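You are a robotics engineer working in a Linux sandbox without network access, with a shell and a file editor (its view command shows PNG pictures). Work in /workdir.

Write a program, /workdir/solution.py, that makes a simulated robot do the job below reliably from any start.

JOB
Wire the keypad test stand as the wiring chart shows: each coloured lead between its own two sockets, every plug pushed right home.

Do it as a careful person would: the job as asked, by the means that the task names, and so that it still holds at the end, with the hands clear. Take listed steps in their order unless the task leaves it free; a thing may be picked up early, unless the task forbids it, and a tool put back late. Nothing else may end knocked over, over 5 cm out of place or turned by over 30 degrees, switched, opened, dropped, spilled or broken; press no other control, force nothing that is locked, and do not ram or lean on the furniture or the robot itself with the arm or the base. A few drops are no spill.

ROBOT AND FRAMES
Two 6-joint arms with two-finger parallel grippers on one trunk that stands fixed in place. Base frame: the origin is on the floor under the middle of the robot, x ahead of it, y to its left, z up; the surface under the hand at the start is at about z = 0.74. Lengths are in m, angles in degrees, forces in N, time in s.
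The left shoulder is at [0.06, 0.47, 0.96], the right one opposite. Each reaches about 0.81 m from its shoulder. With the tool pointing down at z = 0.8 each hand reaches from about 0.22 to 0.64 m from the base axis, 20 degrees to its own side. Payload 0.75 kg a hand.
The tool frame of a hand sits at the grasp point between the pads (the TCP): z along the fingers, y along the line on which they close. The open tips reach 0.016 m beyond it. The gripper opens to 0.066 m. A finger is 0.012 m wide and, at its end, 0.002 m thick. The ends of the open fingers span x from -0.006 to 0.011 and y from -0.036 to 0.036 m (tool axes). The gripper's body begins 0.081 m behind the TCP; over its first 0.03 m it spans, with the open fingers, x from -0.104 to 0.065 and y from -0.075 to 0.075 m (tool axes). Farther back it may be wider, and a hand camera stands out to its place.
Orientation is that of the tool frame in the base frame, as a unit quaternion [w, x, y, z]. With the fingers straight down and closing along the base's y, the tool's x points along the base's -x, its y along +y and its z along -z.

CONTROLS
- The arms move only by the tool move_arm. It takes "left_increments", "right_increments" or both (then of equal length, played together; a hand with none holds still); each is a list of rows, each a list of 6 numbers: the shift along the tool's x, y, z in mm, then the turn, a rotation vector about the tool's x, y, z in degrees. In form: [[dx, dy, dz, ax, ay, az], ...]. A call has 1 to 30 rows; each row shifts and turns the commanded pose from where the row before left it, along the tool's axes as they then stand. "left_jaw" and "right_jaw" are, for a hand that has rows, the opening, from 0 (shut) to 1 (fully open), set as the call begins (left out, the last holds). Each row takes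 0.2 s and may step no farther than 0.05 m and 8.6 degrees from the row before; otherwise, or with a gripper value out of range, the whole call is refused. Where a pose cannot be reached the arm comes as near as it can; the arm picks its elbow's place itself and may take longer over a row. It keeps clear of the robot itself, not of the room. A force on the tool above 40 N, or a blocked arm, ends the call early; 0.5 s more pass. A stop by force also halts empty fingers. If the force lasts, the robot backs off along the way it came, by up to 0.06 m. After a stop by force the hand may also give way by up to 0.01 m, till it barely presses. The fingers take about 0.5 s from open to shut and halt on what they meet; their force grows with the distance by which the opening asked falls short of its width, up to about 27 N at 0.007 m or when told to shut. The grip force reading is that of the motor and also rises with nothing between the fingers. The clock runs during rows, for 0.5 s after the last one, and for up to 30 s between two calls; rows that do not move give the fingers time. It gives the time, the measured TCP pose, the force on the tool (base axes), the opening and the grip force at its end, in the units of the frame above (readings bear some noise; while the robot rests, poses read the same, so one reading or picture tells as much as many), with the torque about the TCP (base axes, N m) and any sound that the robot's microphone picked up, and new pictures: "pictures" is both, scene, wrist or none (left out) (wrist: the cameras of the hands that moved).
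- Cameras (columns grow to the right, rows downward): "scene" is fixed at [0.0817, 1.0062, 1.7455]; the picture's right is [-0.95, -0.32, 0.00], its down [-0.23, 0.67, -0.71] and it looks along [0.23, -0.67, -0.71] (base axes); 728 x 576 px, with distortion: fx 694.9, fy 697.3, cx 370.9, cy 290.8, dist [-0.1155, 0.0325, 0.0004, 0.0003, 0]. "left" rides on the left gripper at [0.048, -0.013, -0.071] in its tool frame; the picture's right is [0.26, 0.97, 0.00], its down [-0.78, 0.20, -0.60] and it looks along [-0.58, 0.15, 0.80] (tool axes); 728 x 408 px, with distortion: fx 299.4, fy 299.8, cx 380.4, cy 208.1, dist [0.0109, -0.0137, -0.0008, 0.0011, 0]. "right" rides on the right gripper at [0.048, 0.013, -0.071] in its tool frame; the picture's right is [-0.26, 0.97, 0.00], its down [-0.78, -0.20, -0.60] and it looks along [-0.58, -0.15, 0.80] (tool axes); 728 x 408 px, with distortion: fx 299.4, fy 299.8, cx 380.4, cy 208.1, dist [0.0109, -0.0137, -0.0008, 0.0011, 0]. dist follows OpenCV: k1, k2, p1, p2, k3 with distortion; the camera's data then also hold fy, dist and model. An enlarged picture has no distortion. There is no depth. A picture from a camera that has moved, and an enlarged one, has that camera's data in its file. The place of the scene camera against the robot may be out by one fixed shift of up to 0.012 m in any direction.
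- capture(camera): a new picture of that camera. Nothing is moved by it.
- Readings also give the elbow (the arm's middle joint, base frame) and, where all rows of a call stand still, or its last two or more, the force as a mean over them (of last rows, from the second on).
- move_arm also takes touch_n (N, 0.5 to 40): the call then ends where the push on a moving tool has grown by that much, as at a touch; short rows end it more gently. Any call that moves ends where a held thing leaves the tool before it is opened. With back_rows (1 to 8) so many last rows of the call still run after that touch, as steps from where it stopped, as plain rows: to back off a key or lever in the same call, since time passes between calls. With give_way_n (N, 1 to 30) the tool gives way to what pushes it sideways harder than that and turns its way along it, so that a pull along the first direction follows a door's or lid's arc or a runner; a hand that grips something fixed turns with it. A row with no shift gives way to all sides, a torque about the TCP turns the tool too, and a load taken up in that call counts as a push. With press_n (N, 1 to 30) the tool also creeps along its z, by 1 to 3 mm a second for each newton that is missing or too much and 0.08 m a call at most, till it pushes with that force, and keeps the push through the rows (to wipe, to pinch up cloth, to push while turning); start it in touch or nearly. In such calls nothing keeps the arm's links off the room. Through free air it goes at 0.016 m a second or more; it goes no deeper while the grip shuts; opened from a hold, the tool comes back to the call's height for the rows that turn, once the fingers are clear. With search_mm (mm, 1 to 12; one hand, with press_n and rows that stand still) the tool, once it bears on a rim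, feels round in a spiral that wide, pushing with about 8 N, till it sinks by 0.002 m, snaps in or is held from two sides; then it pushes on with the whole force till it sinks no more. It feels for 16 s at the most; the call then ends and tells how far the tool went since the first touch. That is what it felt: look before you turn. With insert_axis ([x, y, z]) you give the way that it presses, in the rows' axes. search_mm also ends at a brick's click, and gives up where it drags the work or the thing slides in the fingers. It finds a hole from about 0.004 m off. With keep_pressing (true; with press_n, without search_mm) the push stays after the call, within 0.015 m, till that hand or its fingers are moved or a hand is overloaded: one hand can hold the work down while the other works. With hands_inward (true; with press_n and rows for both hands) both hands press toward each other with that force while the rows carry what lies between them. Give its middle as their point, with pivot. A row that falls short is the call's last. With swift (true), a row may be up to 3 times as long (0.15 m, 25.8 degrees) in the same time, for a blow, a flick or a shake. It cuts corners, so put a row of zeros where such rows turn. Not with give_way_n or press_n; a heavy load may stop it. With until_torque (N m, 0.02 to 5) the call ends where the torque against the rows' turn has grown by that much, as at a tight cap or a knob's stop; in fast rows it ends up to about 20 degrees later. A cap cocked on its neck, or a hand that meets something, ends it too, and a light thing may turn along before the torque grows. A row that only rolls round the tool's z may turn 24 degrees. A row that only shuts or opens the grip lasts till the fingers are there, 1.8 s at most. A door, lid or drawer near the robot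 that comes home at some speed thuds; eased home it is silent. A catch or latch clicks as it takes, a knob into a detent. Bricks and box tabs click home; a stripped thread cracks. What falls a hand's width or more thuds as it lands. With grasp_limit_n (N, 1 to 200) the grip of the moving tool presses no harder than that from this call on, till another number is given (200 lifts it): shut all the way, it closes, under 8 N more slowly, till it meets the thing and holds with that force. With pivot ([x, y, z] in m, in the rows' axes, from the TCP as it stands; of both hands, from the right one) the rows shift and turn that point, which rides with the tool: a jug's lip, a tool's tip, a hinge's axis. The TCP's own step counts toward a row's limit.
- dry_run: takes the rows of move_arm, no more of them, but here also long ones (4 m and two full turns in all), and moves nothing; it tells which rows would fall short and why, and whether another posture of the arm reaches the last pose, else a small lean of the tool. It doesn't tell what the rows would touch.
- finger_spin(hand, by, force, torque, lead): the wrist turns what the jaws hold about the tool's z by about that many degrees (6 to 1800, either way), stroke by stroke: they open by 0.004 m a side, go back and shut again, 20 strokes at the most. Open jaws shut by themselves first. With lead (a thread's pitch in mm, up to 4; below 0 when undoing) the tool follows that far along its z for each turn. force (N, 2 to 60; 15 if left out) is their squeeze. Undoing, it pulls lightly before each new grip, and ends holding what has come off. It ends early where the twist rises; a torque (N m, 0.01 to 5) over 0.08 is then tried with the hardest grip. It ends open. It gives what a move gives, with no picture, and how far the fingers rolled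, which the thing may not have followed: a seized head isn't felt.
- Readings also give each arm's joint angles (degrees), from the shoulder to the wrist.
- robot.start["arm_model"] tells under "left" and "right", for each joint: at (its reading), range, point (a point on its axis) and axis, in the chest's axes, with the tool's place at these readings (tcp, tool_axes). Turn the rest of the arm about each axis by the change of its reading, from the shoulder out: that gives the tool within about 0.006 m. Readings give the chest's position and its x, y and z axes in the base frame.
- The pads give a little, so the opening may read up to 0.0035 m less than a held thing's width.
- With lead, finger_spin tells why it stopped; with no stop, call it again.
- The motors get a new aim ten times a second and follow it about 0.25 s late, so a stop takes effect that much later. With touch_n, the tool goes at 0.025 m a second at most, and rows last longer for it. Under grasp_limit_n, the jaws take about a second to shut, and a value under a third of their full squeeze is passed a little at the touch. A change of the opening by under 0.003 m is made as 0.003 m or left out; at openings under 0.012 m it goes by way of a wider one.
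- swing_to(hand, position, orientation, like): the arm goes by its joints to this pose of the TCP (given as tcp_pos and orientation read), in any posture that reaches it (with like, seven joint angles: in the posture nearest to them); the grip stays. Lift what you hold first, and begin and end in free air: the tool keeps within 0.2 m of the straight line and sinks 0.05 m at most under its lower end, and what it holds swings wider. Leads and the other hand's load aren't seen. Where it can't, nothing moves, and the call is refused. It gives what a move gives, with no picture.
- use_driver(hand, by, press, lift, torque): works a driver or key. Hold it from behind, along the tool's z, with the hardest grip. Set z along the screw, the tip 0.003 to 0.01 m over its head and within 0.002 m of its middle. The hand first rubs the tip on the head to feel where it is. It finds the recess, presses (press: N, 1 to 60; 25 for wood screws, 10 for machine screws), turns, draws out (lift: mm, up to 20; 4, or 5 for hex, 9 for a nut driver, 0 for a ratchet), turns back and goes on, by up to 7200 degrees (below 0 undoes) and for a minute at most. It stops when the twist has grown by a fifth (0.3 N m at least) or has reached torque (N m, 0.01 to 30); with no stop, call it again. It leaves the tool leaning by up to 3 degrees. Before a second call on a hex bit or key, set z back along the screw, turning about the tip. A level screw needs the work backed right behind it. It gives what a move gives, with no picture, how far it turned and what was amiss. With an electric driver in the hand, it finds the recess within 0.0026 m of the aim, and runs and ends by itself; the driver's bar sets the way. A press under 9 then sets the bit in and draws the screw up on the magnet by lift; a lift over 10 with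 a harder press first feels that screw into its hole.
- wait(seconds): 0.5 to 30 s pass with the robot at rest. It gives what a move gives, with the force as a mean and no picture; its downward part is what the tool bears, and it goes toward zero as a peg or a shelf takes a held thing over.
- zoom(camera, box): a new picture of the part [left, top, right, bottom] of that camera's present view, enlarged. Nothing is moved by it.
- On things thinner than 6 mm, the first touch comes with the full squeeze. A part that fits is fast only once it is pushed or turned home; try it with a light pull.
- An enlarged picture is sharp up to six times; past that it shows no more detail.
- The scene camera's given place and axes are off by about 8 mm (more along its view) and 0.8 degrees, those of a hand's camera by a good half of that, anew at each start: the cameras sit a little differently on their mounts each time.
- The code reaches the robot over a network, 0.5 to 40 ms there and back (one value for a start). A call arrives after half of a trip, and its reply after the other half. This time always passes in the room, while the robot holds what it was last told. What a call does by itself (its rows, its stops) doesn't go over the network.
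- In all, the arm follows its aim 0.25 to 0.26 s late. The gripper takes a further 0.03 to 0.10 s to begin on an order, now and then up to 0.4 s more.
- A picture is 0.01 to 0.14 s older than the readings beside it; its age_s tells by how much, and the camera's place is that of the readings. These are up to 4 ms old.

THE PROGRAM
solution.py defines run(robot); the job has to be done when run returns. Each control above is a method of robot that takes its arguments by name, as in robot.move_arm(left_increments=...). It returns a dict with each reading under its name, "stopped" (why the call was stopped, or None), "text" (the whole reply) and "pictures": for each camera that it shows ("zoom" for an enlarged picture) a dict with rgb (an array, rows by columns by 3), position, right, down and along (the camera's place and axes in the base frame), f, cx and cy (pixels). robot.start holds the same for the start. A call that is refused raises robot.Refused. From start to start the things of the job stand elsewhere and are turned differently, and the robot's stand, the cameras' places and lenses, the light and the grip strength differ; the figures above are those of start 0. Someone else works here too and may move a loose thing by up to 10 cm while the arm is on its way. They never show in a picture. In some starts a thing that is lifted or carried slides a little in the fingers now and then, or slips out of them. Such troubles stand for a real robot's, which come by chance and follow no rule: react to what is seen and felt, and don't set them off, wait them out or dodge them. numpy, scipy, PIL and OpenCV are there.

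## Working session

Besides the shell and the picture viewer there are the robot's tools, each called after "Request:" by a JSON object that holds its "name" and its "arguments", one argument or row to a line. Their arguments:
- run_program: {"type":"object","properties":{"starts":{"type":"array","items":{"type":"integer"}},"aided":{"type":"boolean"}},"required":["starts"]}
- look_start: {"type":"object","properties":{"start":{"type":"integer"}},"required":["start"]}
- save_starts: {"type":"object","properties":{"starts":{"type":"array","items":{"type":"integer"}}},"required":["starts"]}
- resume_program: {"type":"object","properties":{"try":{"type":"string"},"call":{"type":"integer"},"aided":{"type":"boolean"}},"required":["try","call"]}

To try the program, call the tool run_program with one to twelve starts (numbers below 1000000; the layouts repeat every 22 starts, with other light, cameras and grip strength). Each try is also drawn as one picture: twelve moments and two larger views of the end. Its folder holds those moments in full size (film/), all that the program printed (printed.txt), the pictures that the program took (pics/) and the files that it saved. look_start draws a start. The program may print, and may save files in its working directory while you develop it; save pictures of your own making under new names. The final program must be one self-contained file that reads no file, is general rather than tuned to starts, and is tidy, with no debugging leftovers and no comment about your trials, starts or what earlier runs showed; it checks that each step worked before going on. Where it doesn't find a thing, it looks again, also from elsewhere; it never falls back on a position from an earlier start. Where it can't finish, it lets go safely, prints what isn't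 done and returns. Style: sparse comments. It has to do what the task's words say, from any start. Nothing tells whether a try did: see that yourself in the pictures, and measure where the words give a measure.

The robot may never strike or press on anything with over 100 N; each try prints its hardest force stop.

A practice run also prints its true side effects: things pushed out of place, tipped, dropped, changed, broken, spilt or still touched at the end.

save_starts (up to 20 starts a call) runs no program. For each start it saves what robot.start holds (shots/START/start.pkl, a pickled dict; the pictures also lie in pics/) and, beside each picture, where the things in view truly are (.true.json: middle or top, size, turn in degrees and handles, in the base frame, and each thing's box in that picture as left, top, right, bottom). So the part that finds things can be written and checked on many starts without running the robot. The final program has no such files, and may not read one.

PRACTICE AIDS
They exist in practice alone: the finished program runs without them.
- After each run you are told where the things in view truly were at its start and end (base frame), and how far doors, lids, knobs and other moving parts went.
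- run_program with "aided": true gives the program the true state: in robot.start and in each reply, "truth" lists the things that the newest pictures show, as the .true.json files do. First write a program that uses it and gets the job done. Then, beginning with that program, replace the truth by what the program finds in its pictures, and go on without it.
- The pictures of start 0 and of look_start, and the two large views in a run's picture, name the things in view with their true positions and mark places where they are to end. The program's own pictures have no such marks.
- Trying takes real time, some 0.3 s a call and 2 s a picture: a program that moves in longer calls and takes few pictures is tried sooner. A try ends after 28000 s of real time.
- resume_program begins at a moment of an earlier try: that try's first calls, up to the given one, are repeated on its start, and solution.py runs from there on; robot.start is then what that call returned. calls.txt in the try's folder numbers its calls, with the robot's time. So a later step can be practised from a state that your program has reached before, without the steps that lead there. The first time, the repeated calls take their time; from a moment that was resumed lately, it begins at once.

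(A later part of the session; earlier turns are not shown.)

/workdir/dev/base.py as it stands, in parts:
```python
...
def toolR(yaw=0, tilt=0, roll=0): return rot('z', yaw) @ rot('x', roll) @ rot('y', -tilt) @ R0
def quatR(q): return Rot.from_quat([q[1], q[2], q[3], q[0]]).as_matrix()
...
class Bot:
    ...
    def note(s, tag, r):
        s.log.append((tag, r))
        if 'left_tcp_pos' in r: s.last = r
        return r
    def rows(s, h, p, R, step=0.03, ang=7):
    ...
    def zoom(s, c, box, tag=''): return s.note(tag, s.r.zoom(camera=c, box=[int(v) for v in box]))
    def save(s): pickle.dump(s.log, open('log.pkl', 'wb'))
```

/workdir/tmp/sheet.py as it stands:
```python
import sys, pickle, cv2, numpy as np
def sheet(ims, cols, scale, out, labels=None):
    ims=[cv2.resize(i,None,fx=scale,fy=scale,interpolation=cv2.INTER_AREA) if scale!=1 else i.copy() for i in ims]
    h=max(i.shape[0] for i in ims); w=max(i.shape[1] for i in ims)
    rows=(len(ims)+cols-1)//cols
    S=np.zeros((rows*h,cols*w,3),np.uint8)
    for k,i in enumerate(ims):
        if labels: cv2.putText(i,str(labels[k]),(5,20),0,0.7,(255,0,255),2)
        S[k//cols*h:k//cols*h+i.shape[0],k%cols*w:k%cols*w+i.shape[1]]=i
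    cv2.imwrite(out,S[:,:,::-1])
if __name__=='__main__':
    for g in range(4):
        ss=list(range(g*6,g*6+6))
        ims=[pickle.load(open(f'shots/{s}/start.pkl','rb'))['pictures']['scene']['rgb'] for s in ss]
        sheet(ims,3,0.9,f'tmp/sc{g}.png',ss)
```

```bash
cd /workdir; ls runs/004_start0 runs/004_start0/pics; head -c 5500 runs/004_start0/printed.txt
```

```text
runs/004_start0:
calls.txt
film
film.png
log.pkl
pics
printed.txt
solution.py

runs/004_start0/pics:
000_left.json
000_left.png
000_right.json
000_right.png
000_scene.json
000_scene.png
005_left.json
005_left.png
007_zoom.json
007_zoom.png
008_left.json
008_left.png
008_scene.json
008_scene.png
040_left.json
040_left.png
041_zoom.json
041_zoom.png
043_zoom.json
043_zoom.png
zero left cmd [0.361  0.2617 1.0726] err mm [-0.3 -0.1  0.1] deg [0.  0.1 0. ] F [-1.1, 0.7, 0.2] open 0.0659 0.0 None t 0.8 real 2.9
zero left cmd [0.361  0.2617 1.0726] err mm [-0.3 -0.1  0.1] deg [0.  0.1 0. ] F [-1.3, 0.7, 0.0] open 0.0659 0.2 None t 1.5 real 2.8
zero left cmd [0.361  0.2617 1.0726] err mm [-0.3 -0.1  0.1] deg [0.  0.1 0. ] F [-1.4, 0.5, -0.8] open 0.0659 0.0 None t 2.2 real 2.4
t: 2.2
left_tcp_pos: [0.3607, 0.2616, 1.0727]
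left_orientation: [-0.009, 0.0, 1.0, 0.006]
left_contact_force: [-1.4, 0.5, -0.8]
left_mean force: [-0.38, 0.51, -0.56]
left_moment: [0.0, -0.02, 0.0]
left_opening: 0.0659
left_grasp_force: 0.0
left_joint angles: [34.7, 2.1, 0.0, 85.1, 0.0, 94.1, 34.6]
left_elbow: [0.118, 0.4297, 1.2579]
right_tcp_pos: [0.346, -0.0592, 1.0285]
right_orientation: [-0.009, -0.004, 1.0, -0.01]
right_contact_force: [0.2, 0.0, 0.1]
right_mean force: [-0.92, -0.34, -0.09]
right_moment: [0.0, 0.01, 0.0]
right_opening: 0.0659
right_grasp_force: 0.0
right_joint angles: [55.1, 32.0, 0.0, 49.3, 0.2, 100.2, 54.6]
right_elbow: [0.18, -0.2981, 1.1829]
left joints allow a turn about the tool's z of: [210.0, -140.0]
chest position: [0.0001, 0.0001, 0.9601]
chest axes: [[1.0, 0.0, 0.0], [0.0, 1.0, 0.0], [0.0, 0.0, 1.0]]
 right cmd [ 0.3 -0.3  1. ] err mm [ 1.6  2.5 -0.7] deg [ 0.6  0.3 -0.3] F [1.5, 1.3, 0.5] open 0.0659 0.0 None t 4.5 real 8.8
a left cmd [0.44 0.17 0.86] err mm [1.1 1.4 2.8] deg [0.3 0.1 0.3] F [-1.0, 1.7, 0.8] open 0.0659 0.0 None t 6.8 real 8.2
t: 6.8
left_tcp_pos: [0.4411, 0.1714, 0.8628]
left_orientation: [0.173, -0.002, 0.985, 0.003]
left_contact_force: [-1.0, 1.7, 0.8]
left_moment: [0.07, 0.02, 0.02]
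left_opening: 0.0659
left_grasp_force: 0.0
left_joint angles: [43.8, 24.4, 0.0, 97.4, -19.6, 45.5, 56.2]
left_elbow: [0.189, 0.3472, 1.2091]
right_tcp_pos: [0.301, -0.2981, 0.9985]
right_orientation: [-0.003, 0.002, 1.0, 0.006]
right_contact_force: [1.3, 1.6, 0.9]
right_moment: [-0.06, 0.02, -0.04]
right_opening: 0.0659
right_grasp_force: 0.1
right_joint angles: [35.0, -10.6, 0.0, 113.6, 0.8, 76.9, 34.9]
right_elbow: [0.0631, -0.4679, 1.266]
left joints allow a turn about the tool's z of: [230.0, -120.0]
chest position: [0.0001, 0.0001, 0.9601]
chest axes: [[1.0, 0.0, 0.0], [0.0, 1.0, 0.0], [0.0, 0.0, 1.0]]
dict_keys(['stopped', 'text', 't', 'left_tcp_pos', 'left_orientation', 'left_contact_force', 'left_moment', 'left_opening', 'left_grasp_force', 'left_joint angles', 'left_elbow', 'right_tcp_pos', 'right_orientation', 'right_contact_force', 'right_moment', 'right_opening', 'right_grasp_force', 'right_joint angles', 'right_elbow', "left joints allow a turn about the tool's z of", 'chest position', 'chest axes', 'truth', 'pictures'])
3.01 times; it has an f, cx and cy of its own dict_keys(['stopped', 'text', '3.01 times; it has an f, cx and cy of its own', 'truth', 'pictures']) {'position': array([0.3723, 0.159 , 0.9133]), 'right': array([-0.2441,  0.9664, -0.0815]), 'down': array([0.5242, 0.2021, 0.8273]), 'along': array([ 0.8159,  0.1592, -0.5558]), 'f': 901.5, 'cx': 362.5, 'cy': 264.4, 'age_s': 0.127, 'rgb': (409, 728, 3)}
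b left cmd [0.46 0.17 0.8 ] err mm [-3.5  0.7 -0.9] deg [ 0.6  0.4 -0.2] F [-2.2, 2.2, 1.1] open 0.0659 0.1 None t 8.0 real 5.6
[1, 0, 0] left cmd [0.461 0.17  0.8  ] err mm [-2.9 -0.2 -0.9] deg [ 0.5  0.2 -0.3] F [-2.4, 2.2, 0.4] open 0.0659 0.0 None t 8.7 real 2.2
[1, 0, 0] left cmd [0.462 0.17  0.8  ] err mm [-2.9 -1.  -0.3] deg [ 0.5  0.2 -0.3] F [-1.9, 3.3, 0.9] open 0.0659 0.1 None t 9.4 real 2.4
[1, 0, 0] left cmd [0.463 0.17  0.8  ] err mm [-3.1 -1.   0.6] deg [ 0.5  0.2 -0. ] F [-2.4, 1.7, 0.1] open 0.0659 0.1 None t 10.2 real 2.2
[1, 0, 0] left cmd [0.464 0.17  0.8  ] err mm [-3.2 -0.3  0.8] deg [ 0.5  0.2 -0. ] F [-3.5, 1.9, 1.4] open 0.0659 0.0 None t 10.9 real 2.3
[-1, 0, 0] left cmd [0.463 0.17  0.8  ] err mm [-2.1 -0.3  0.8] deg [ 0.5  0.2 -0. ] F [-1.7, 1.0, 0.2] open 0.0659 0.1 None t 11.6 real 2.0
[-1, 0, 0] left cmd [0.462 0.17  0.8  ] err mm [-1.  -0.4  0.8] deg [0.5 0.2 0.1] F [-0.8, 1.1, 0.4] open 0.0659 0.1 None t 12.3 real 1.9
[-2, 0, 0] left cmd [0.46 0.17 0.8 ] err mm [ 1.7 -0.9  1. ] deg [ 0.3 -0.   0.1] F [1.4, -0.3, 0.7] open 0.0659 0.1 None t 13.0 real 2.2
[-2, 0, 0] left cmd [0.458 0.17  0.8  ] err mm [ 2.7  0.1 -0.2] deg [ 0.3 -0.   0.2] F [1.1, -2.1, 0.0] open 0.0659 0.1 None t 13.7 real 3.0
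[-2, 0, 0] left cmd [0.456 0.17  0.8  ] err mm [ 3.   0.4 -1.1] deg [0.4 0.1 0.3] F [1.9, -1.4, 0.0] open 0.0659 0.2 None t 14.4 real 2.0
[0, 1, 0] left cmd [0.456 0.171 0.8  ] err mm [ 1.7 -0.5 -2.2] deg [0.5 0.3 0.3] F [2.7, -2.8, -1.3] open 0.0659 0.0 None t 15.1 real 2.4
[0, 1, 0] left cmd [0.456 0.172 0.8  ] err mm [ 1.4 -1.3 -2.5] deg [0.5 0.3 0.3] F [1.7, -1.4, -0.9] open 0.0659 0.0 None t 15.8 real 2.7
[0, 2, 0] left cmd [0.456 0.174 0.8  ] err mm [-0.5 -1.6 -4.9] deg [0.7 0.5 0.1] F [2.9, -2.5, -1.0] open 0.0659 0.0 None t 16.6 real 1.7
[0, 2, 0] left cmd [0.456 0.176 0.8  ] err mm [-1.7 -2.1 -6.3] deg [0.8 0.7 0.1] F [3.6, -2.5, -1.6] open 0.0659 0.2 None t 17.3 real 2.0
[0, -2, 0] left cmd [0.456 0.174 0.8  ] err mm [-1.7 -0.  -6.3] deg [0.8 0.7 0.1] F [1.8, -1.9, -0.8] open 0.0659 0.0 None t 18.0 real 1.8
[0, -2, 0] left cmd [0.456 0.172 0.8  ] err mm [-1.9  2.4 -6.3] deg [0.9 0.7 0.2] F [0.8, -0.6, -0.4] open 0.0659 0.1 None t 18.7 real 2.1
[0, -2, 0] left cmd [0.456 0.17  0.8  ] err mm [-1.6  4.6 -5.8] deg [1.  0.7 0.3] F [-1.0, 1.6, 0.0] open 0.0659 0.1 None t 19.4 real 3.2
[0, -2, 0] left cmd [0.456 0.168 0.8  ] e
```

```bash
cd /workdir; cat > tmp/sh.py <<'E'
import sys, cv2
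sys.path.insert(0,'/workdir/tmp')
from sheet import sheet
out, cols, scale = sys.argv[1], int(sys.argv[2]), float(sys.argv[3])
fs = sys.argv[4:]
sheet([cv2.imread(f)[:,:,::-1].copy() for f in fs], cols, scale, out, [f.split('/')[-1][:-4] for f in fs])
E
P=runs/004_start0/pics; python3 tmp/sh.py tmp/a.png 2 1 $P/005_left.png $P/007_zoom.png $P/008_left.png $P/040_left.png $P/041_zoom.png $P/043_zoom.png; cat runs/004_start0/calls.txt | head -12
```

```text
1 0.8 s move_arm
2 1.5 s move_arm
3 2.2 s move_arm
4 4.5 s move_arm
5 6.8 s move_arm
6 6.8 s zoom
7 8.0 s move_arm
8 8.7 s move_arm
9 9.4 s move_arm
10 10.2 s move_arm
11 10.9 s move_arm
12 11.6 s move_arm
```

View /workdir/tmp/a.png

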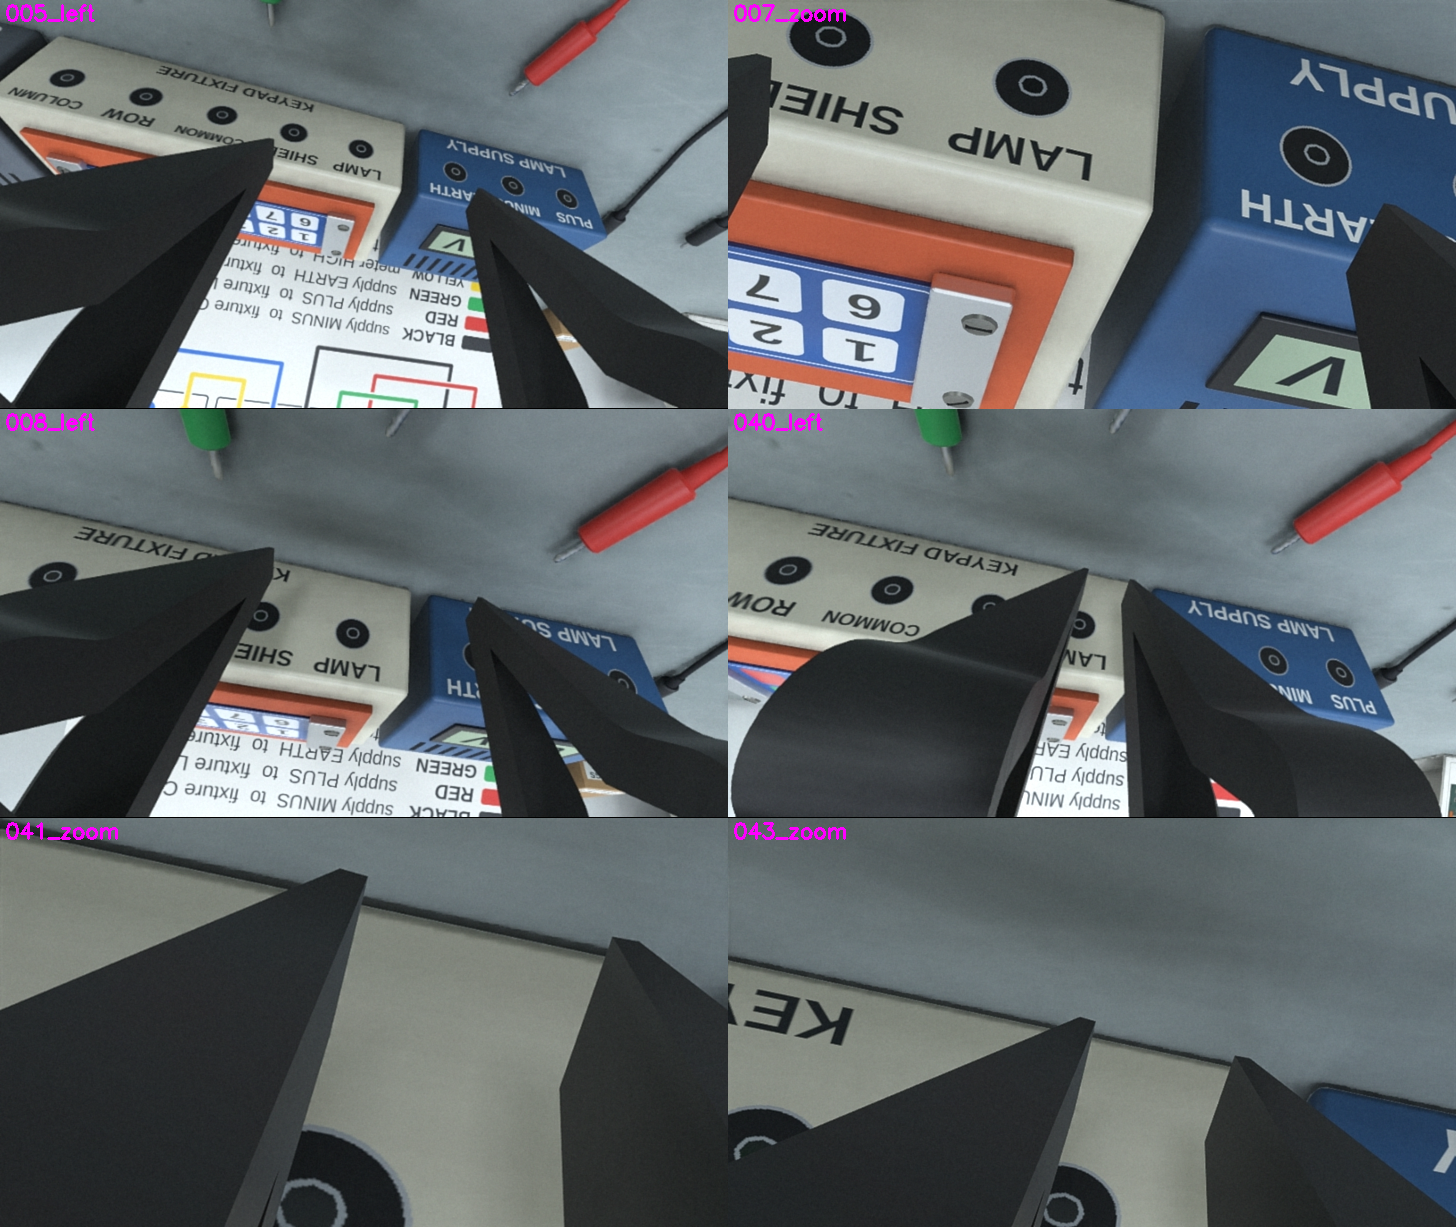

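View /workdir/runs/004_start0/pics/008_scene.png

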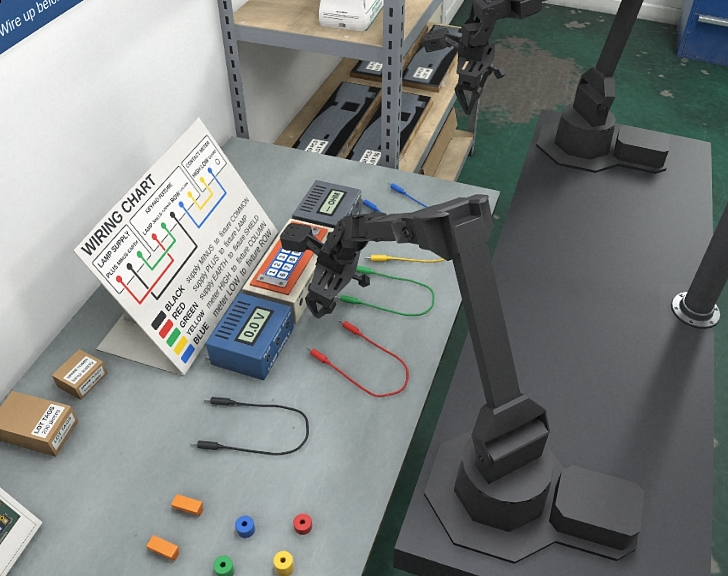

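```bash
cd /workdir; cat >> dev/base.py <<'E'
USE = [0, 1, 3, 4, 5, 6]
def axis_rot(a, t):
    K = np.array([[0, -a[2], a[1]], [a[2], 0, -a[0]], [-a[1], a[0], 0]])
    return np.eye(3) + np.sin(t) * K + (1 - np.cos(t)) * K @ K
class Kin:
    def __init__(s, start, h):
        m = start['arm_model'][h]; c = np.array(start['chest position'])
        s.q0 = np.radians(m['at'])[USE]; s.lim = np.radians(m['range'])[USE]
        s.pts = np.array(m['point'])[USE] + c; ax = np.array(m['axis'])[USE]
        s.ax = ax / np.linalg.norm(ax, axis=1)[:, None]
        s.p0 = np.array(m['tcp']) + c
        U, _, V = np.linalg.svd(np.array(m['tool_axes']).T); s.R0 = U @ V
    def fk(s, q):
        R = np.eye(3); t = np.zeros(3); A = []; P = []
        for a, p, d in zip(s.ax, s.pts, q - s.q0):
            A.append(R @ a); P.append(R @ p + t)
            Rj = axis_rot(a, d); t = t + R @ (p - Rj @ p); R = R @ Rj
        tip = R @ s.p0 + t; A = np.array(A)
        return tip, R @ s.R0, np.vstack([np.cross(A, tip - np.array(P)).T, A.T])
    def ik(s, p, R, q):
        q = np.array(q, float)
        for _ in range(60):
            a, B, J = s.fk(q)
            e = np.r_[p - a, 0.2 * Rot.from_matrix(R @ B.T).as_rotvec()]
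            if np.abs(e).max() < 1e-6: break
            J = J * np.array([1, 1, 1, .2, .2, .2])[:, None]
            d = np.linalg.solve(J.T @ J + 1e-5 * np.eye(6), J.T @ e)
            q = np.clip(q + d * min(1, 0.3 / np.abs(d).max()), s.lim[:, 0], s.lim[:, 1])
        return q, np.linalg.norm(e)
E
cat > tmp/an1.py <<'E'
import sys; sys.path.insert(0,'dev')
from base import *
import re
st=pickle.load(open('shots/0/start.pkl','rb')); K=Kin(st,'left')
log=pickle.load(open('runs/004_start0/log.pkl','rb'))
cmd=np.array([0.46,0.17,0.8]); Rc=toolR(0,20); E=[];T=[]
for tag,r in log:
    if tag=='b' or tag.startswith('['):
        if tag!='b': cmd=cmd+np.array(eval(tag))/1000
        q=np.radians(r['left_joint angles'])[USE]
        p,R,J=K.fk(q); pm=np.array(r['left_tcp_pos']); Rm=quatR(r['left_orientation'])
        qm,_=K.ik(pm,Rm,q); qc,_=K.ik(cmd,Rc,q)
        tau=J.T@np.r_[r['left_contact_force'],r['left_moment']]
        E.append(qm-qc);T.append(tau)
        print('%12s'%tag,np.round((p-pm)*1000,1),np.round(np.degrees(qm),2),np.round(np.degrees(qm-qc),2),np.round(tau,2))
E=np.array(E);T=np.array(T)
for j in range(6): print(j,np.polyfit(E[:,j],T[:,j],1), np.corrcoef(E[:,j],T[:,j])[0,1])
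E
python3 tmp/an1.py
```

```text
           b [ 0.3  0.2 -0. ] [ 42.43  33.36  96.08 -22.01  38.3   57.93] [ 0.29 -0.08  0.25 -0.03  0.57 -0.11] [-0.19 -0.02  0.89  0.02  0.57 -0.03]
   [1, 0, 0] [ 0.1 -0.3  0.6] [ 42.4   33.53  95.81 -22.17  38.17  58.03] [ 0.34 -0.01  0.19 -0.26  0.37  0.15] [-0.13  0.33  1.12  0.06  0.6  -0.02]
   [1, 0, 0] [0.4 0.5 0.1] [ 42.39  33.64  95.44 -22.04  38.4   57.86] [ 0.42 -0.01  0.03 -0.21  0.53  0.15] [-0.75  0.12  1.11 -0.09  0.72 -0.01]
   [1, 0, 0] [ 0.4 -0.1  0.5] [ 42.34  33.64  95.24 -21.96  38.62  57.92] [ 0.45 -0.12  0.03 -0.2   0.68  0.37] [ 0.07  0.39  1.05  0.08  0.5  -0.03]
   [1, 0, 0] [-0.  -0.1  0.3] [ 42.19  33.64  95.18 -21.89  38.62  57.72] [ 0.39 -0.22  0.18 -0.21  0.62  0.33] [ 0.29 -0.09  1.05  0.18  0.62  0.  ]
  [-1, 0, 0] [-0.1 -0.1  0.3] [ 42.19  33.65  95.16 -21.89  38.63  57.71] [ 0.3  -0.1  -0.05 -0.13  0.69  0.15] [0.08 0.23 0.7  0.1  0.37 0.02]
  [-1, 0, 0] [ 0.1 -0.2 -0.1] [ 42.19  33.68  95.1  -21.89  38.67  57.82] [ 0.22  0.03 -0.31 -0.06  0.81  0.11] [-0.21  0.06  0.43  0.01  0.29  0.  ]
  [-2, 0, 0] [-0.6  0.2 -0.6] [ 42.21  33.7   95.09 -22.11  38.46  58.03] [ 0.06  0.26 -0.74 -0.13  0.73 -0.01] [-0.32 -0.48 -0.6  -0.1  -0.16  0.01]
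  [-2, 0, 0] [-0.2 -0.1 -0.3] [ 42.2   33.64  95.5  -22.29  38.15  58.36] [-0.11  0.42 -0.75 -0.16  0.56 -0.  ] [ 0.51 -0.29 -0.78  0.03 -0.41 -0.01]
  [-2, 0, 0] [ 0.   0.2 -0.7] [ 42.33  33.6   95.76 -22.39  38.16  58.71] [-0.16  0.6  -0.9  -0.11  0.69  0.02] [-0.   -0.4  -0.91 -0.09 -0.45  0.  ]
   [0, 1, 0] [0.  0.1 0.3] [ 42.41  33.67  95.83 -22.27  38.26  58.69] [ 0.01  0.76 -1.02  0.03  0.91  0.06] [ 0.29  0.02 -1.11 -0.01 -0.7   0.02]
   [0, 1, 0] [0.  0.  0.2] [ 42.42  33.66  95.93 -22.31  38.18  58.75] [ 0.12  0.85 -1.1   0.    0.94  0.18] [ 0.03  0.13 -0.54 -0.03 -0.33  0.01]
   [0, 2, 0] [ 0.1 -0.2  0.4] [ 42.37  33.65  96.47 -22.28  37.87  58.57] [ 0.27  1.04 -0.94  0.06  0.85  0.1 ] [ 0.12 -0.11 -1.16 -0.08 -0.66 -0.  ]
   [0, 2, 0] [ 0.2  0.2 -0. ] [ 42.34  33.61  96.86 -22.38  37.68  58.68] [ 0.43  1.19 -0.91 -0.01  0.88  0.33] [-0.13  0.1  -1.18 -0.11 -0.68  0.04]
  [0, -2, 0] [ 0.2  0.1 -0. ] [ 42.33  33.6   96.88 -22.39  37.67  58.68] [ 0.22  0.99 -0.52 -0.04  0.65  0.21] [ 0.19 -0.01 -0.75  0.   -0.44  0.02]
  [0, -2, 0] [ 0.1  0.3 -0.1] [ 42.35  33.58  96.92 -22.5   37.76  58.77] [ 0.05  0.77 -0.11 -0.18  0.51  0.19] [ 0.01 -0.01 -0.31 -0.02 -0.21  0.  ]
  [0, -2, 0] [-0.1  0.2 -0.2] [ 42.35  33.58  96.8  -22.55  37.98  58.87] [-0.14  0.58  0.15 -0.27  0.52  0.18] [-0.32  0.29  0.68 -0.02  0.35 -0.02]
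  [0, -2, 0] [ 0.5 -0.   0.1] [ 42.45  33.58  96.33 -22.4   38.29  58.77] [-0.23  0.38  0.05 -0.16  0.61 -0.03] [ 0.33  0.39  0.69  0.08  0.24 -0.06]
   [0, 0, 1] [-0.1 -0.2 -0.1] [ 42.44  33.54  96.4  -22.3   38.16  58.58] [-0.24  0.46  0.13 -0.12  0.34 -0.13] [ 0.04  0.77  1.11  0.13  0.43 -0.02]
   [0, 0, 1] [-0.1 -0.1 -0.3] [ 42.45  33.52  96.37 -22.29  38.19  58.57] [-0.23  0.56  0.13 -0.18  0.25 -0.06] [-0.63  0.47  0.66 -0.12  0.35 -0.03]
   [0, 0, 2] [-0.   0.4 -0.5] [ 42.53  33.53  96.33 -22.34  38.52  58.75] [-0.15  0.8   0.13 -0.36  0.32  0.29] [-0.49  0.72  0.64 -0.09  0.24 -0.05]
   [0, 0, 2] [ 0.3  0.  -0.2] [ 42.55  33.54  96.27 -22.21  38.9   58.74] [-0.13  1.05  0.11 -0.37  0.44  0.44] [ 0.12  0.73  0.52  0.08  0.08 -0.01]
   [0, 0, 2] [ 0.4 -0.1  0.1] [ 42.48  33.35  96.32 -21.89  39.    58.52] [-0.2   1.09  0.19 -0.18  0.29  0.39] [-0.18  1.06  0.44  0.02 -0.01  0.03]
   [0, 0, 2] [ 0.2  0.1 -0.1] [ 42.48  33.28  96.2  -21.74  39.31  58.22] [-0.2   1.25  0.12 -0.15  0.34  0.25] [ 0.27  1.13  0.52  0.11 -0.05  0.  ]
  [0, 0, -2] [ 0.1  0.3 -0.3] [ 42.52  33.26  96.22 -21.9   39.26  58.39] [-0.16  1.    0.09 -0.18  0.55  0.26] [-0.19  0.7   0.51  0.02  0.14  0.02]
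  [0, 0, -2] [ 0.   0.4 -0.4] [ 42.51  33.27  96.17 -21.78  39.19  58.29] [-0.17  0.78  0.01  0.06  0.74 -0.  ] [-0.24  0.73  0.71  0.05  0.28  0.02]
  [0, 0, -2] [0.2 0.3 0.2] [ 42.58  33.34  96.08 -22.05  38.85  58.49] [-0.1   0.61 -0.13 -0.07  0.65  0.03] [-0.09  0.11  0.05 -0.03  0.02 -0.02]
  [0, 0, -2] [ 0.3  0.3 -0.3] [ 42.52  33.25  96.11 -21.76  38.43  58.16] [-0.16  0.29 -0.14  0.35  0.49 -0.47] [ 0.36 -0.11 -0.17  0.08 -0.11  0.02]
  [0, 0, -2] [ 0.3  0.3 -0. ] [ 42.55  33.26  96.17 -21.94  38.03  58.27] [-0.13  0.06 -0.11  0.31  0.34 -0.53] [-0.35 -0.4  -0.3  -0.08 -0.01  0.02]
0 [-2.5599 -0.0504] -0.03569789412184766
1 [23.0241  0.0142] 0.4201275911106111
2 [90.3364  0.4972] 0.8969121517198154
3 [-3.5509 -0.0004] -0.12578165540646194
4 [-56.1167   0.6251] -0.46291914080939717
5 [ 0.2152 -0.0025] 0.03679160639650891
```

```bash
cd /workdir; cat >> dev/base.py <<'E'
def both(b, pl, Rl, pr, Rr, tag='', step=0.04, **kw):
    L = b.rows('left', pl, Rl, step); Rr_ = b.rows('right', pr, Rr, step)
    n = max(len(L), len(Rr_)); z = [[0.] * 6]
    t0 = time.time()
    r = b.note(tag, b.r.move_arm(left_increments=L + z * (n - len(L)), right_increments=Rr_ + z * (n - len(Rr_)), **kw))
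    print(tag, r['t'], r['stopped'], 'real %.1f' % (time.time() - t0))
    return r
def project(c, P):
    d = np.atleast_2d(P) - c['position']
    z = d @ c['along']; x = d @ c['right'] / z; y = d @ c['down'] / z
    if 'dist' in c:
        k1, k2, p1, p2, k3 = c['dist']; r2 = x * x + y * y; g = 1 + k1 * r2 + k2 * r2 ** 2 + k3 * r2 ** 3
        x, y = x * g + 2 * p1 * x * y + p2 * (r2 + 2 * x * x), y * g + p1 * (r2 + 2 * y * y) + 2 * p2 * x * y
    return np.stack([c['cx'] + c['f'] * x, c['cy'] + c.get('fy', c['f']) * y], -1)
E
cat dev/base.py > solution.py; cat >> solution.py <<'E'
def run(robot):
    b = Bot(robot)
    both(b, [0.38, 0.33, 0.98], toolR(-14, -5), [0.38, -0.12, 0.98], toolR(14, -5), 'A', pictures='both')
    both(b, [0.40, 0.22, 0.93], toolR(-14, 15), [0.40, -0.05, 0.93], toolR(14, 15), 'B', pictures='wrist')
    both(b, [0.40, 0.22, 0.86], toolR(-14, 30), [0.40, -0.05, 0.86], toolR(14, 30), 'C', pictures='wrist')
    for h in ('left', 'right'):
        for x in (60, 260, 460):
            t0 = time.time(); b.zoom(h, [x, 60, x + 242, 196], 'Z' + h); print('zoom', time.time() - t0)
    both(b, [0.40, 0.22, 0.98], toolR(-14, 30), [0.40, -0.05, 0.98], toolR(14, 30), 'D', pictures='wrist')
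    both(b, [0.42, 0.22, 0.98], toolR(-14, 50), [0.42, -0.05, 0.98], toolR(14, 50), 'E', pictures='wrist')
    b.save()
E
```

```text
(no output)
```

Request:
{"name": "run_program", "arguments": {
  "starts": [0,7,14,16],
  "aided": true
}}

```text
start 0: the program ran to its end; ended at 6 s after 11 calls; force stops 0; side effects: none; picture: runs/005_start0/film.png
truly, at the start (base frame, m): black test lead middle [0.446, 0.431, 0.743]; black plug middle [0.536, 0.5, 0.746], turned -76.0 degrees; black plug middle [0.558, 0.413, 0.746], turned -76.0 degrees; red test lead middle [0.321, 0.253, 0.743]; red plug middle [0.435, 0.259, 0.746], turned -110.0 degrees; red plug middle [0.403, 0.174, 0.746], turned -110.0 degrees; green test lead middle [0.33, 0.057, 0.743]; green plug middle [0.433, 0.106, 0.746], turned -88.0 degrees; green plug middle [0.437, 0.016, 0.746], turned -88.0 degrees; yellow test lead middle [0.33, -0.1, 0.744]; yellow plug middle [0.417, -0.028, 0.746], turned -71.0 degrees; yellow plug middle [0.443, -0.108, 0.747], turned -74.0 degrees; blue test lead middle [0.38, -0.187, 0.743]; blue plug middle [0.494, -0.193, 0.746], turned -116.0 degrees; blue plug middle [0.454, -0.273, 0.746], turned -115.0 degrees
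truly, at the end (base frame, m): black test lead middle [0.446, 0.431, 0.743]; black plug middle [0.536, 0.5, 0.746], turned -76.0 degrees; black plug middle [0.558, 0.413, 0.746], turned -76.0 degrees; red test lead middle [0.321, 0.253, 0.743]; red plug middle [0.435, 0.259, 0.746], turned -110.0 degrees; red plug middle [0.403, 0.174, 0.746], turned -110.0 degrees; green test lead middle [0.33, 0.057, 0.743]; green plug middle [0.433, 0.106, 0.746], turned -88.0 degrees; green plug middle [0.437, 0.016, 0.746], turned -88.0 degrees; yellow test lead middle [0.33, -0.1, 0.744]; yellow plug middle [0.417, -0.028, 0.746], turned -71.0 degrees; blue plug middle [0.494, -0.193, 0.746], turned -116.0 degrees; blue plug middle [0.454, -0.273, 0.746], turned -115.0 degrees; wiring chart middle [0.745, 0.174, 0.873], turned -89.0 degrees; red test weight middle [0.33, 0.575, 0.748], turned -90.0 degrees; blue test weight middle [0.41, 0.61, 0.75], turned -90.0 degrees
A 1.4 None real 8.2
B 2.7 None real 7.1
C 3.9 None real 6.0
zoom 1.210808515548706
zoom 1.3989307880401611
zoom 0.7598545551300049
zoom 0.9937844276428223
zoom 1.2215864658355713
zoom 1.2708845138549805
D 5.1 None real 6.2
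E 6.2 None real 6.6

start 7: the program ran to its end; ended at 7 s after 11 calls; force stops 0; side effects: none; picture: runs/005_start7/film.png
truly, at the start (base frame, m): black test lead middle [0.412, 0.409, 0.743]; black plug middle [0.506, 0.473, 0.746], turned -79.0 degrees; black plug middle [0.523, 0.384, 0.746], turned -79.0 degrees; red test lead middle [0.323, 0.207, 0.743]; red plug middle [0.425, 0.255, 0.746], turned -88.0 degrees; red plug middle [0.428, 0.165, 0.746], turned -88.0 degrees; green test lead middle [0.315, 0.039, 0.743]; green plug middle [0.405, 0.11, 0.746], turned -75.0 degrees; green plug middle [0.428, 0.023, 0.746], turned -75.0 degrees; yellow test lead middle [0.337, -0.103, 0.743]; yellow plug middle [0.429, -0.036, 0.746], turned -77.0 degrees; yellow plug middle [0.449, -0.123, 0.746], turned -77.0 degrees; blue test lead middle [0.265, -0.162, 0.744]; blue plug middle [0.377, -0.177, 0.747], turned -120.0 degrees; blue plug middle [0.333, -0.255, 0.746], turned -123.0 degrees
truly, at the end (base frame, m): black test lead middle [0.412, 0.409, 0.743]; black plug middle [0.506, 0.473, 0.746], turned -79.0 degrees; black plug middle [0.523, 0.384, 0.746], turned -79.0 degrees; red test lead middle [0.323, 0.207, 0.743]; red plug middle [0.425, 0.255, 0.746], turned -88.0 degrees; red plug middle [0.428, 0.165, 0.746], turned -88.0 degrees; green test lead middle [0.315, 0.039, 0.743]; green plug middle [0.405, 0.11, 0.746], turned -75.0 degrees; green plug middle [0.428, 0.023, 0.746], turned -75.0 degrees; yellow test lead middle [0.337, -0.103, 0.743]; yellow plug middle [0.429, -0.036, 0.746], turned -77.0 degrees; yellow plug middle [0.449, -0.123, 0.746], turned -77.0 degrees; blue test lead middle [0.265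, -0.162, 0.744]; blue plug middle [0.377, -0.177, 0.747], turned -120.0 degrees; blue plug middle [0.333, -0.255, 0.746], turned -123.0 degrees; wiring chart middle [0.786, 0.095, 0.873], turned -87.0 degrees
A 1.5 None real 8.8
B 2.8 None real 6.2
C 4.0 None real 6.4
zoom 1.954845905303955
zoom 1.062462329864502
zoom 1.3664066791534424
zoom 1.4102978706359863
zoom 1.312699317932129
zoom 1.1987614631652832
D 5.2 None real 5.7
E 6.5 None real 6.5

start 14: the program ran to its end; ended at 7 s after 11 calls; force stops 0; side effects: none; picture: runs/005_start14/film.png
truly, at the start (base frame, m): black test lead middle [0.277, 0.367, 0.743]; black plug middle [0.386, 0.402, 0.746], turned -96.0 degrees; black plug middle [0.377, 0.312, 0.746], turned -96.0 degrees; red test lead middle [0.283, 0.133, 0.743]; red plug middle [0.371, 0.205, 0.746], turned -74.0 degrees; red plug middle [0.395, 0.118, 0.746], turned -74.0 degrees; green test lead middle [0.248, -0.009, 0.743]; green plug middle [0.337, 0.062, 0.746], turned -75.0 degrees; green plug middle [0.36, -0.024, 0.746], turned -75.0 degrees; yellow test lead middle [0.25, -0.113, 0.743]; yellow plug middle [0.361, -0.088, 0.746], turned -100.0 degrees; yellow plug middle [0.345, -0.177, 0.746], turned -100.0 degrees; blue test lead middle [0.253, -0.346, 0.743]; blue plug middle [0.307, -0.246, 0.746], turned -52.0 degrees; blue plug middle [0.363, -0.317, 0.746], turned -52.0 degrees; wiring chart middle [0.715, -0.086, 0.873], turned -96.0 degrees
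truly, at the end (base frame, m): black test lead middle [0.277, 0.367, 0.743]; black plug middle [0.386, 0.402, 0.746], turned -96.0 degrees; black plug middle [0.377, 0.312, 0.746], turned -96.0 degrees; red test lead middle [0.283, 0.133, 0.743]; red plug middle [0.371, 0.205, 0.746], turned -74.0 degrees; red plug middle [0.395, 0.118, 0.746], turned -74.0 degrees; green test lead middle [0.248, -0.009, 0.743]; green plug middle [0.337, 0.062, 0.746], turned -75.0 degrees; green plug middle [0.36, -0.024, 0.746], turned -75.0 degrees; yellow test lead middle [0.25, -0.113, 0.743]; yellow plug middle [0.361, -0.088, 0.746], turned -100.0 degrees; yellow plug middle [0.345, -0.177, 0.746], turned -100.0 degrees; blue test lead middle [0.253, -0.346, 0.743]; blue plug middle [0.307, -0.246, 0.746], turned -52.0 degrees; blue plug middle [0.363, -0.317, 0.746], turned -52.0 degrees; wiring chart middle [0.715, -0.086, 0.873], turned -96.0 degrees
A 1.8 None real 9.5
B 3.2 None real 6.7
C 4.3 None real 6.4
zoom 1.066890001296997
zoom 1.4576799869537354
zoom 0.9449265003204346
zoom 1.4437313079833984
zoom 1.3304553031921387
zoom 1.088550090789795
D 5.5 None real 6.5
E 6.8 None real 6.2

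start 16: the program ran to its end; ended at 7 s after 11 calls; force stops 0; side effects: none; picture: runs/005_start16/film.png
truly, at the start (base frame, m): black test lead middle [0.477, 0.465, 0.743]; black plug middle [0.557, 0.384, 0.746], turned -112.0 degrees; red test lead middle [0.308, 0.274, 0.743]; red plug middle [0.415, 0.311, 0.746], turned -94.0 degrees; red plug middle [0.409, 0.222, 0.746], turned -94.0 degrees; green test lead middle [0.297, 0.068, 0.743]; green plug middle [0.404, 0.107, 0.746], turned -93.0 degrees; green plug middle [0.399, 0.018, 0.746], turned -93.0 degrees; yellow test lead middle [0.295, -0.067, 0.744]; yellow plug middle [0.406, -0.044, 0.746], turned -100.0 degrees; yellow plug middle [0.388, -0.132, 0.746], turned -102.0 degrees; blue test lead middle [0.273, -0.137, 0.743]; blue plug middle [0.376, -0.094, 0.746], turned -97.0 degrees; blue plug middle [0.377, -0.185, 0.746], turned -89.0 degrees
truly, at the end (base frame, m): black test lead middle [0.477, 0.465, 0.743]; red test lead middle [0.308, 0.274, 0.743]; red plug middle [0.415, 0.311, 0.746], turned -94.0 degrees; red plug middle [0.409, 0.222, 0.746], turned -94.0 degrees; green test lead middle [0.297, 0.068, 0.743]; green plug middle [0.404, 0.107, 0.746], turned -93.0 degrees; green plug middle [0.399, 0.018, 0.746], turned -93.0 degrees; yellow test lead middle [0.295, -0.067, 0.744]; yellow plug middle [0.406, -0.044, 0.746], turned -100.0 degrees; yellow plug middle [0.388, -0.132, 0.746], turned -102.0 degrees; blue test lead middle [0.273, -0.137, 0.743]; blue plug middle [0.376, -0.094, 0.746], turned -97.0 degrees; blue plug middle [0.377, -0.185, 0.746], turned -89.0 degrees; wiring chart middle [0.778, 0.112, 0.873], turned -87.0 degrees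; red test weight middle [0.33, 0.575, 0.748], turned -90.0 degrees
A 1.4 None real 8.1
B 2.8 None real 6.4
C 3.9 None real 5.4
zoom 1.6746821403503418
zoom 1.2231462001800537
zoom 1.4424865245819092
zoom 1.0080976486206055
zoom 1.6583702564239502
zoom 1.2595758438110352
D 5.4 None real 7.1
E 6.6 None real 5.9
```

```bash
cd /workdir; ls runs; ls runs/*start7/pics | grep png | tr '\n' ' '
```

```text
002_start1
004_start0
005_start0
005_start14
005_start16
005_start7
000_left.png 000_right.png 000_scene.png 001_left.png 001_right.png 001_scene.png 002_left.png 002_right.png 003_left.png 003_right.png 004_zoom.png 005_zoom.png 006_zoom.png 007_zoom.png 008_zoom.png 009_zoom.png 010_left.png 010_right.png 011_left.png 011_right.png 
```

```bash
cd /workdir; P=runs/005_start7/pics; python3 tmp/sh.py tmp/a.png 2 1 $P/001_left.png $P/001_right.png $P/002_left.png $P/002_right.png $P/003_left.png $P/003_right.png $P/010_left.png $P/011_right.png
```

```text
(no output)
```

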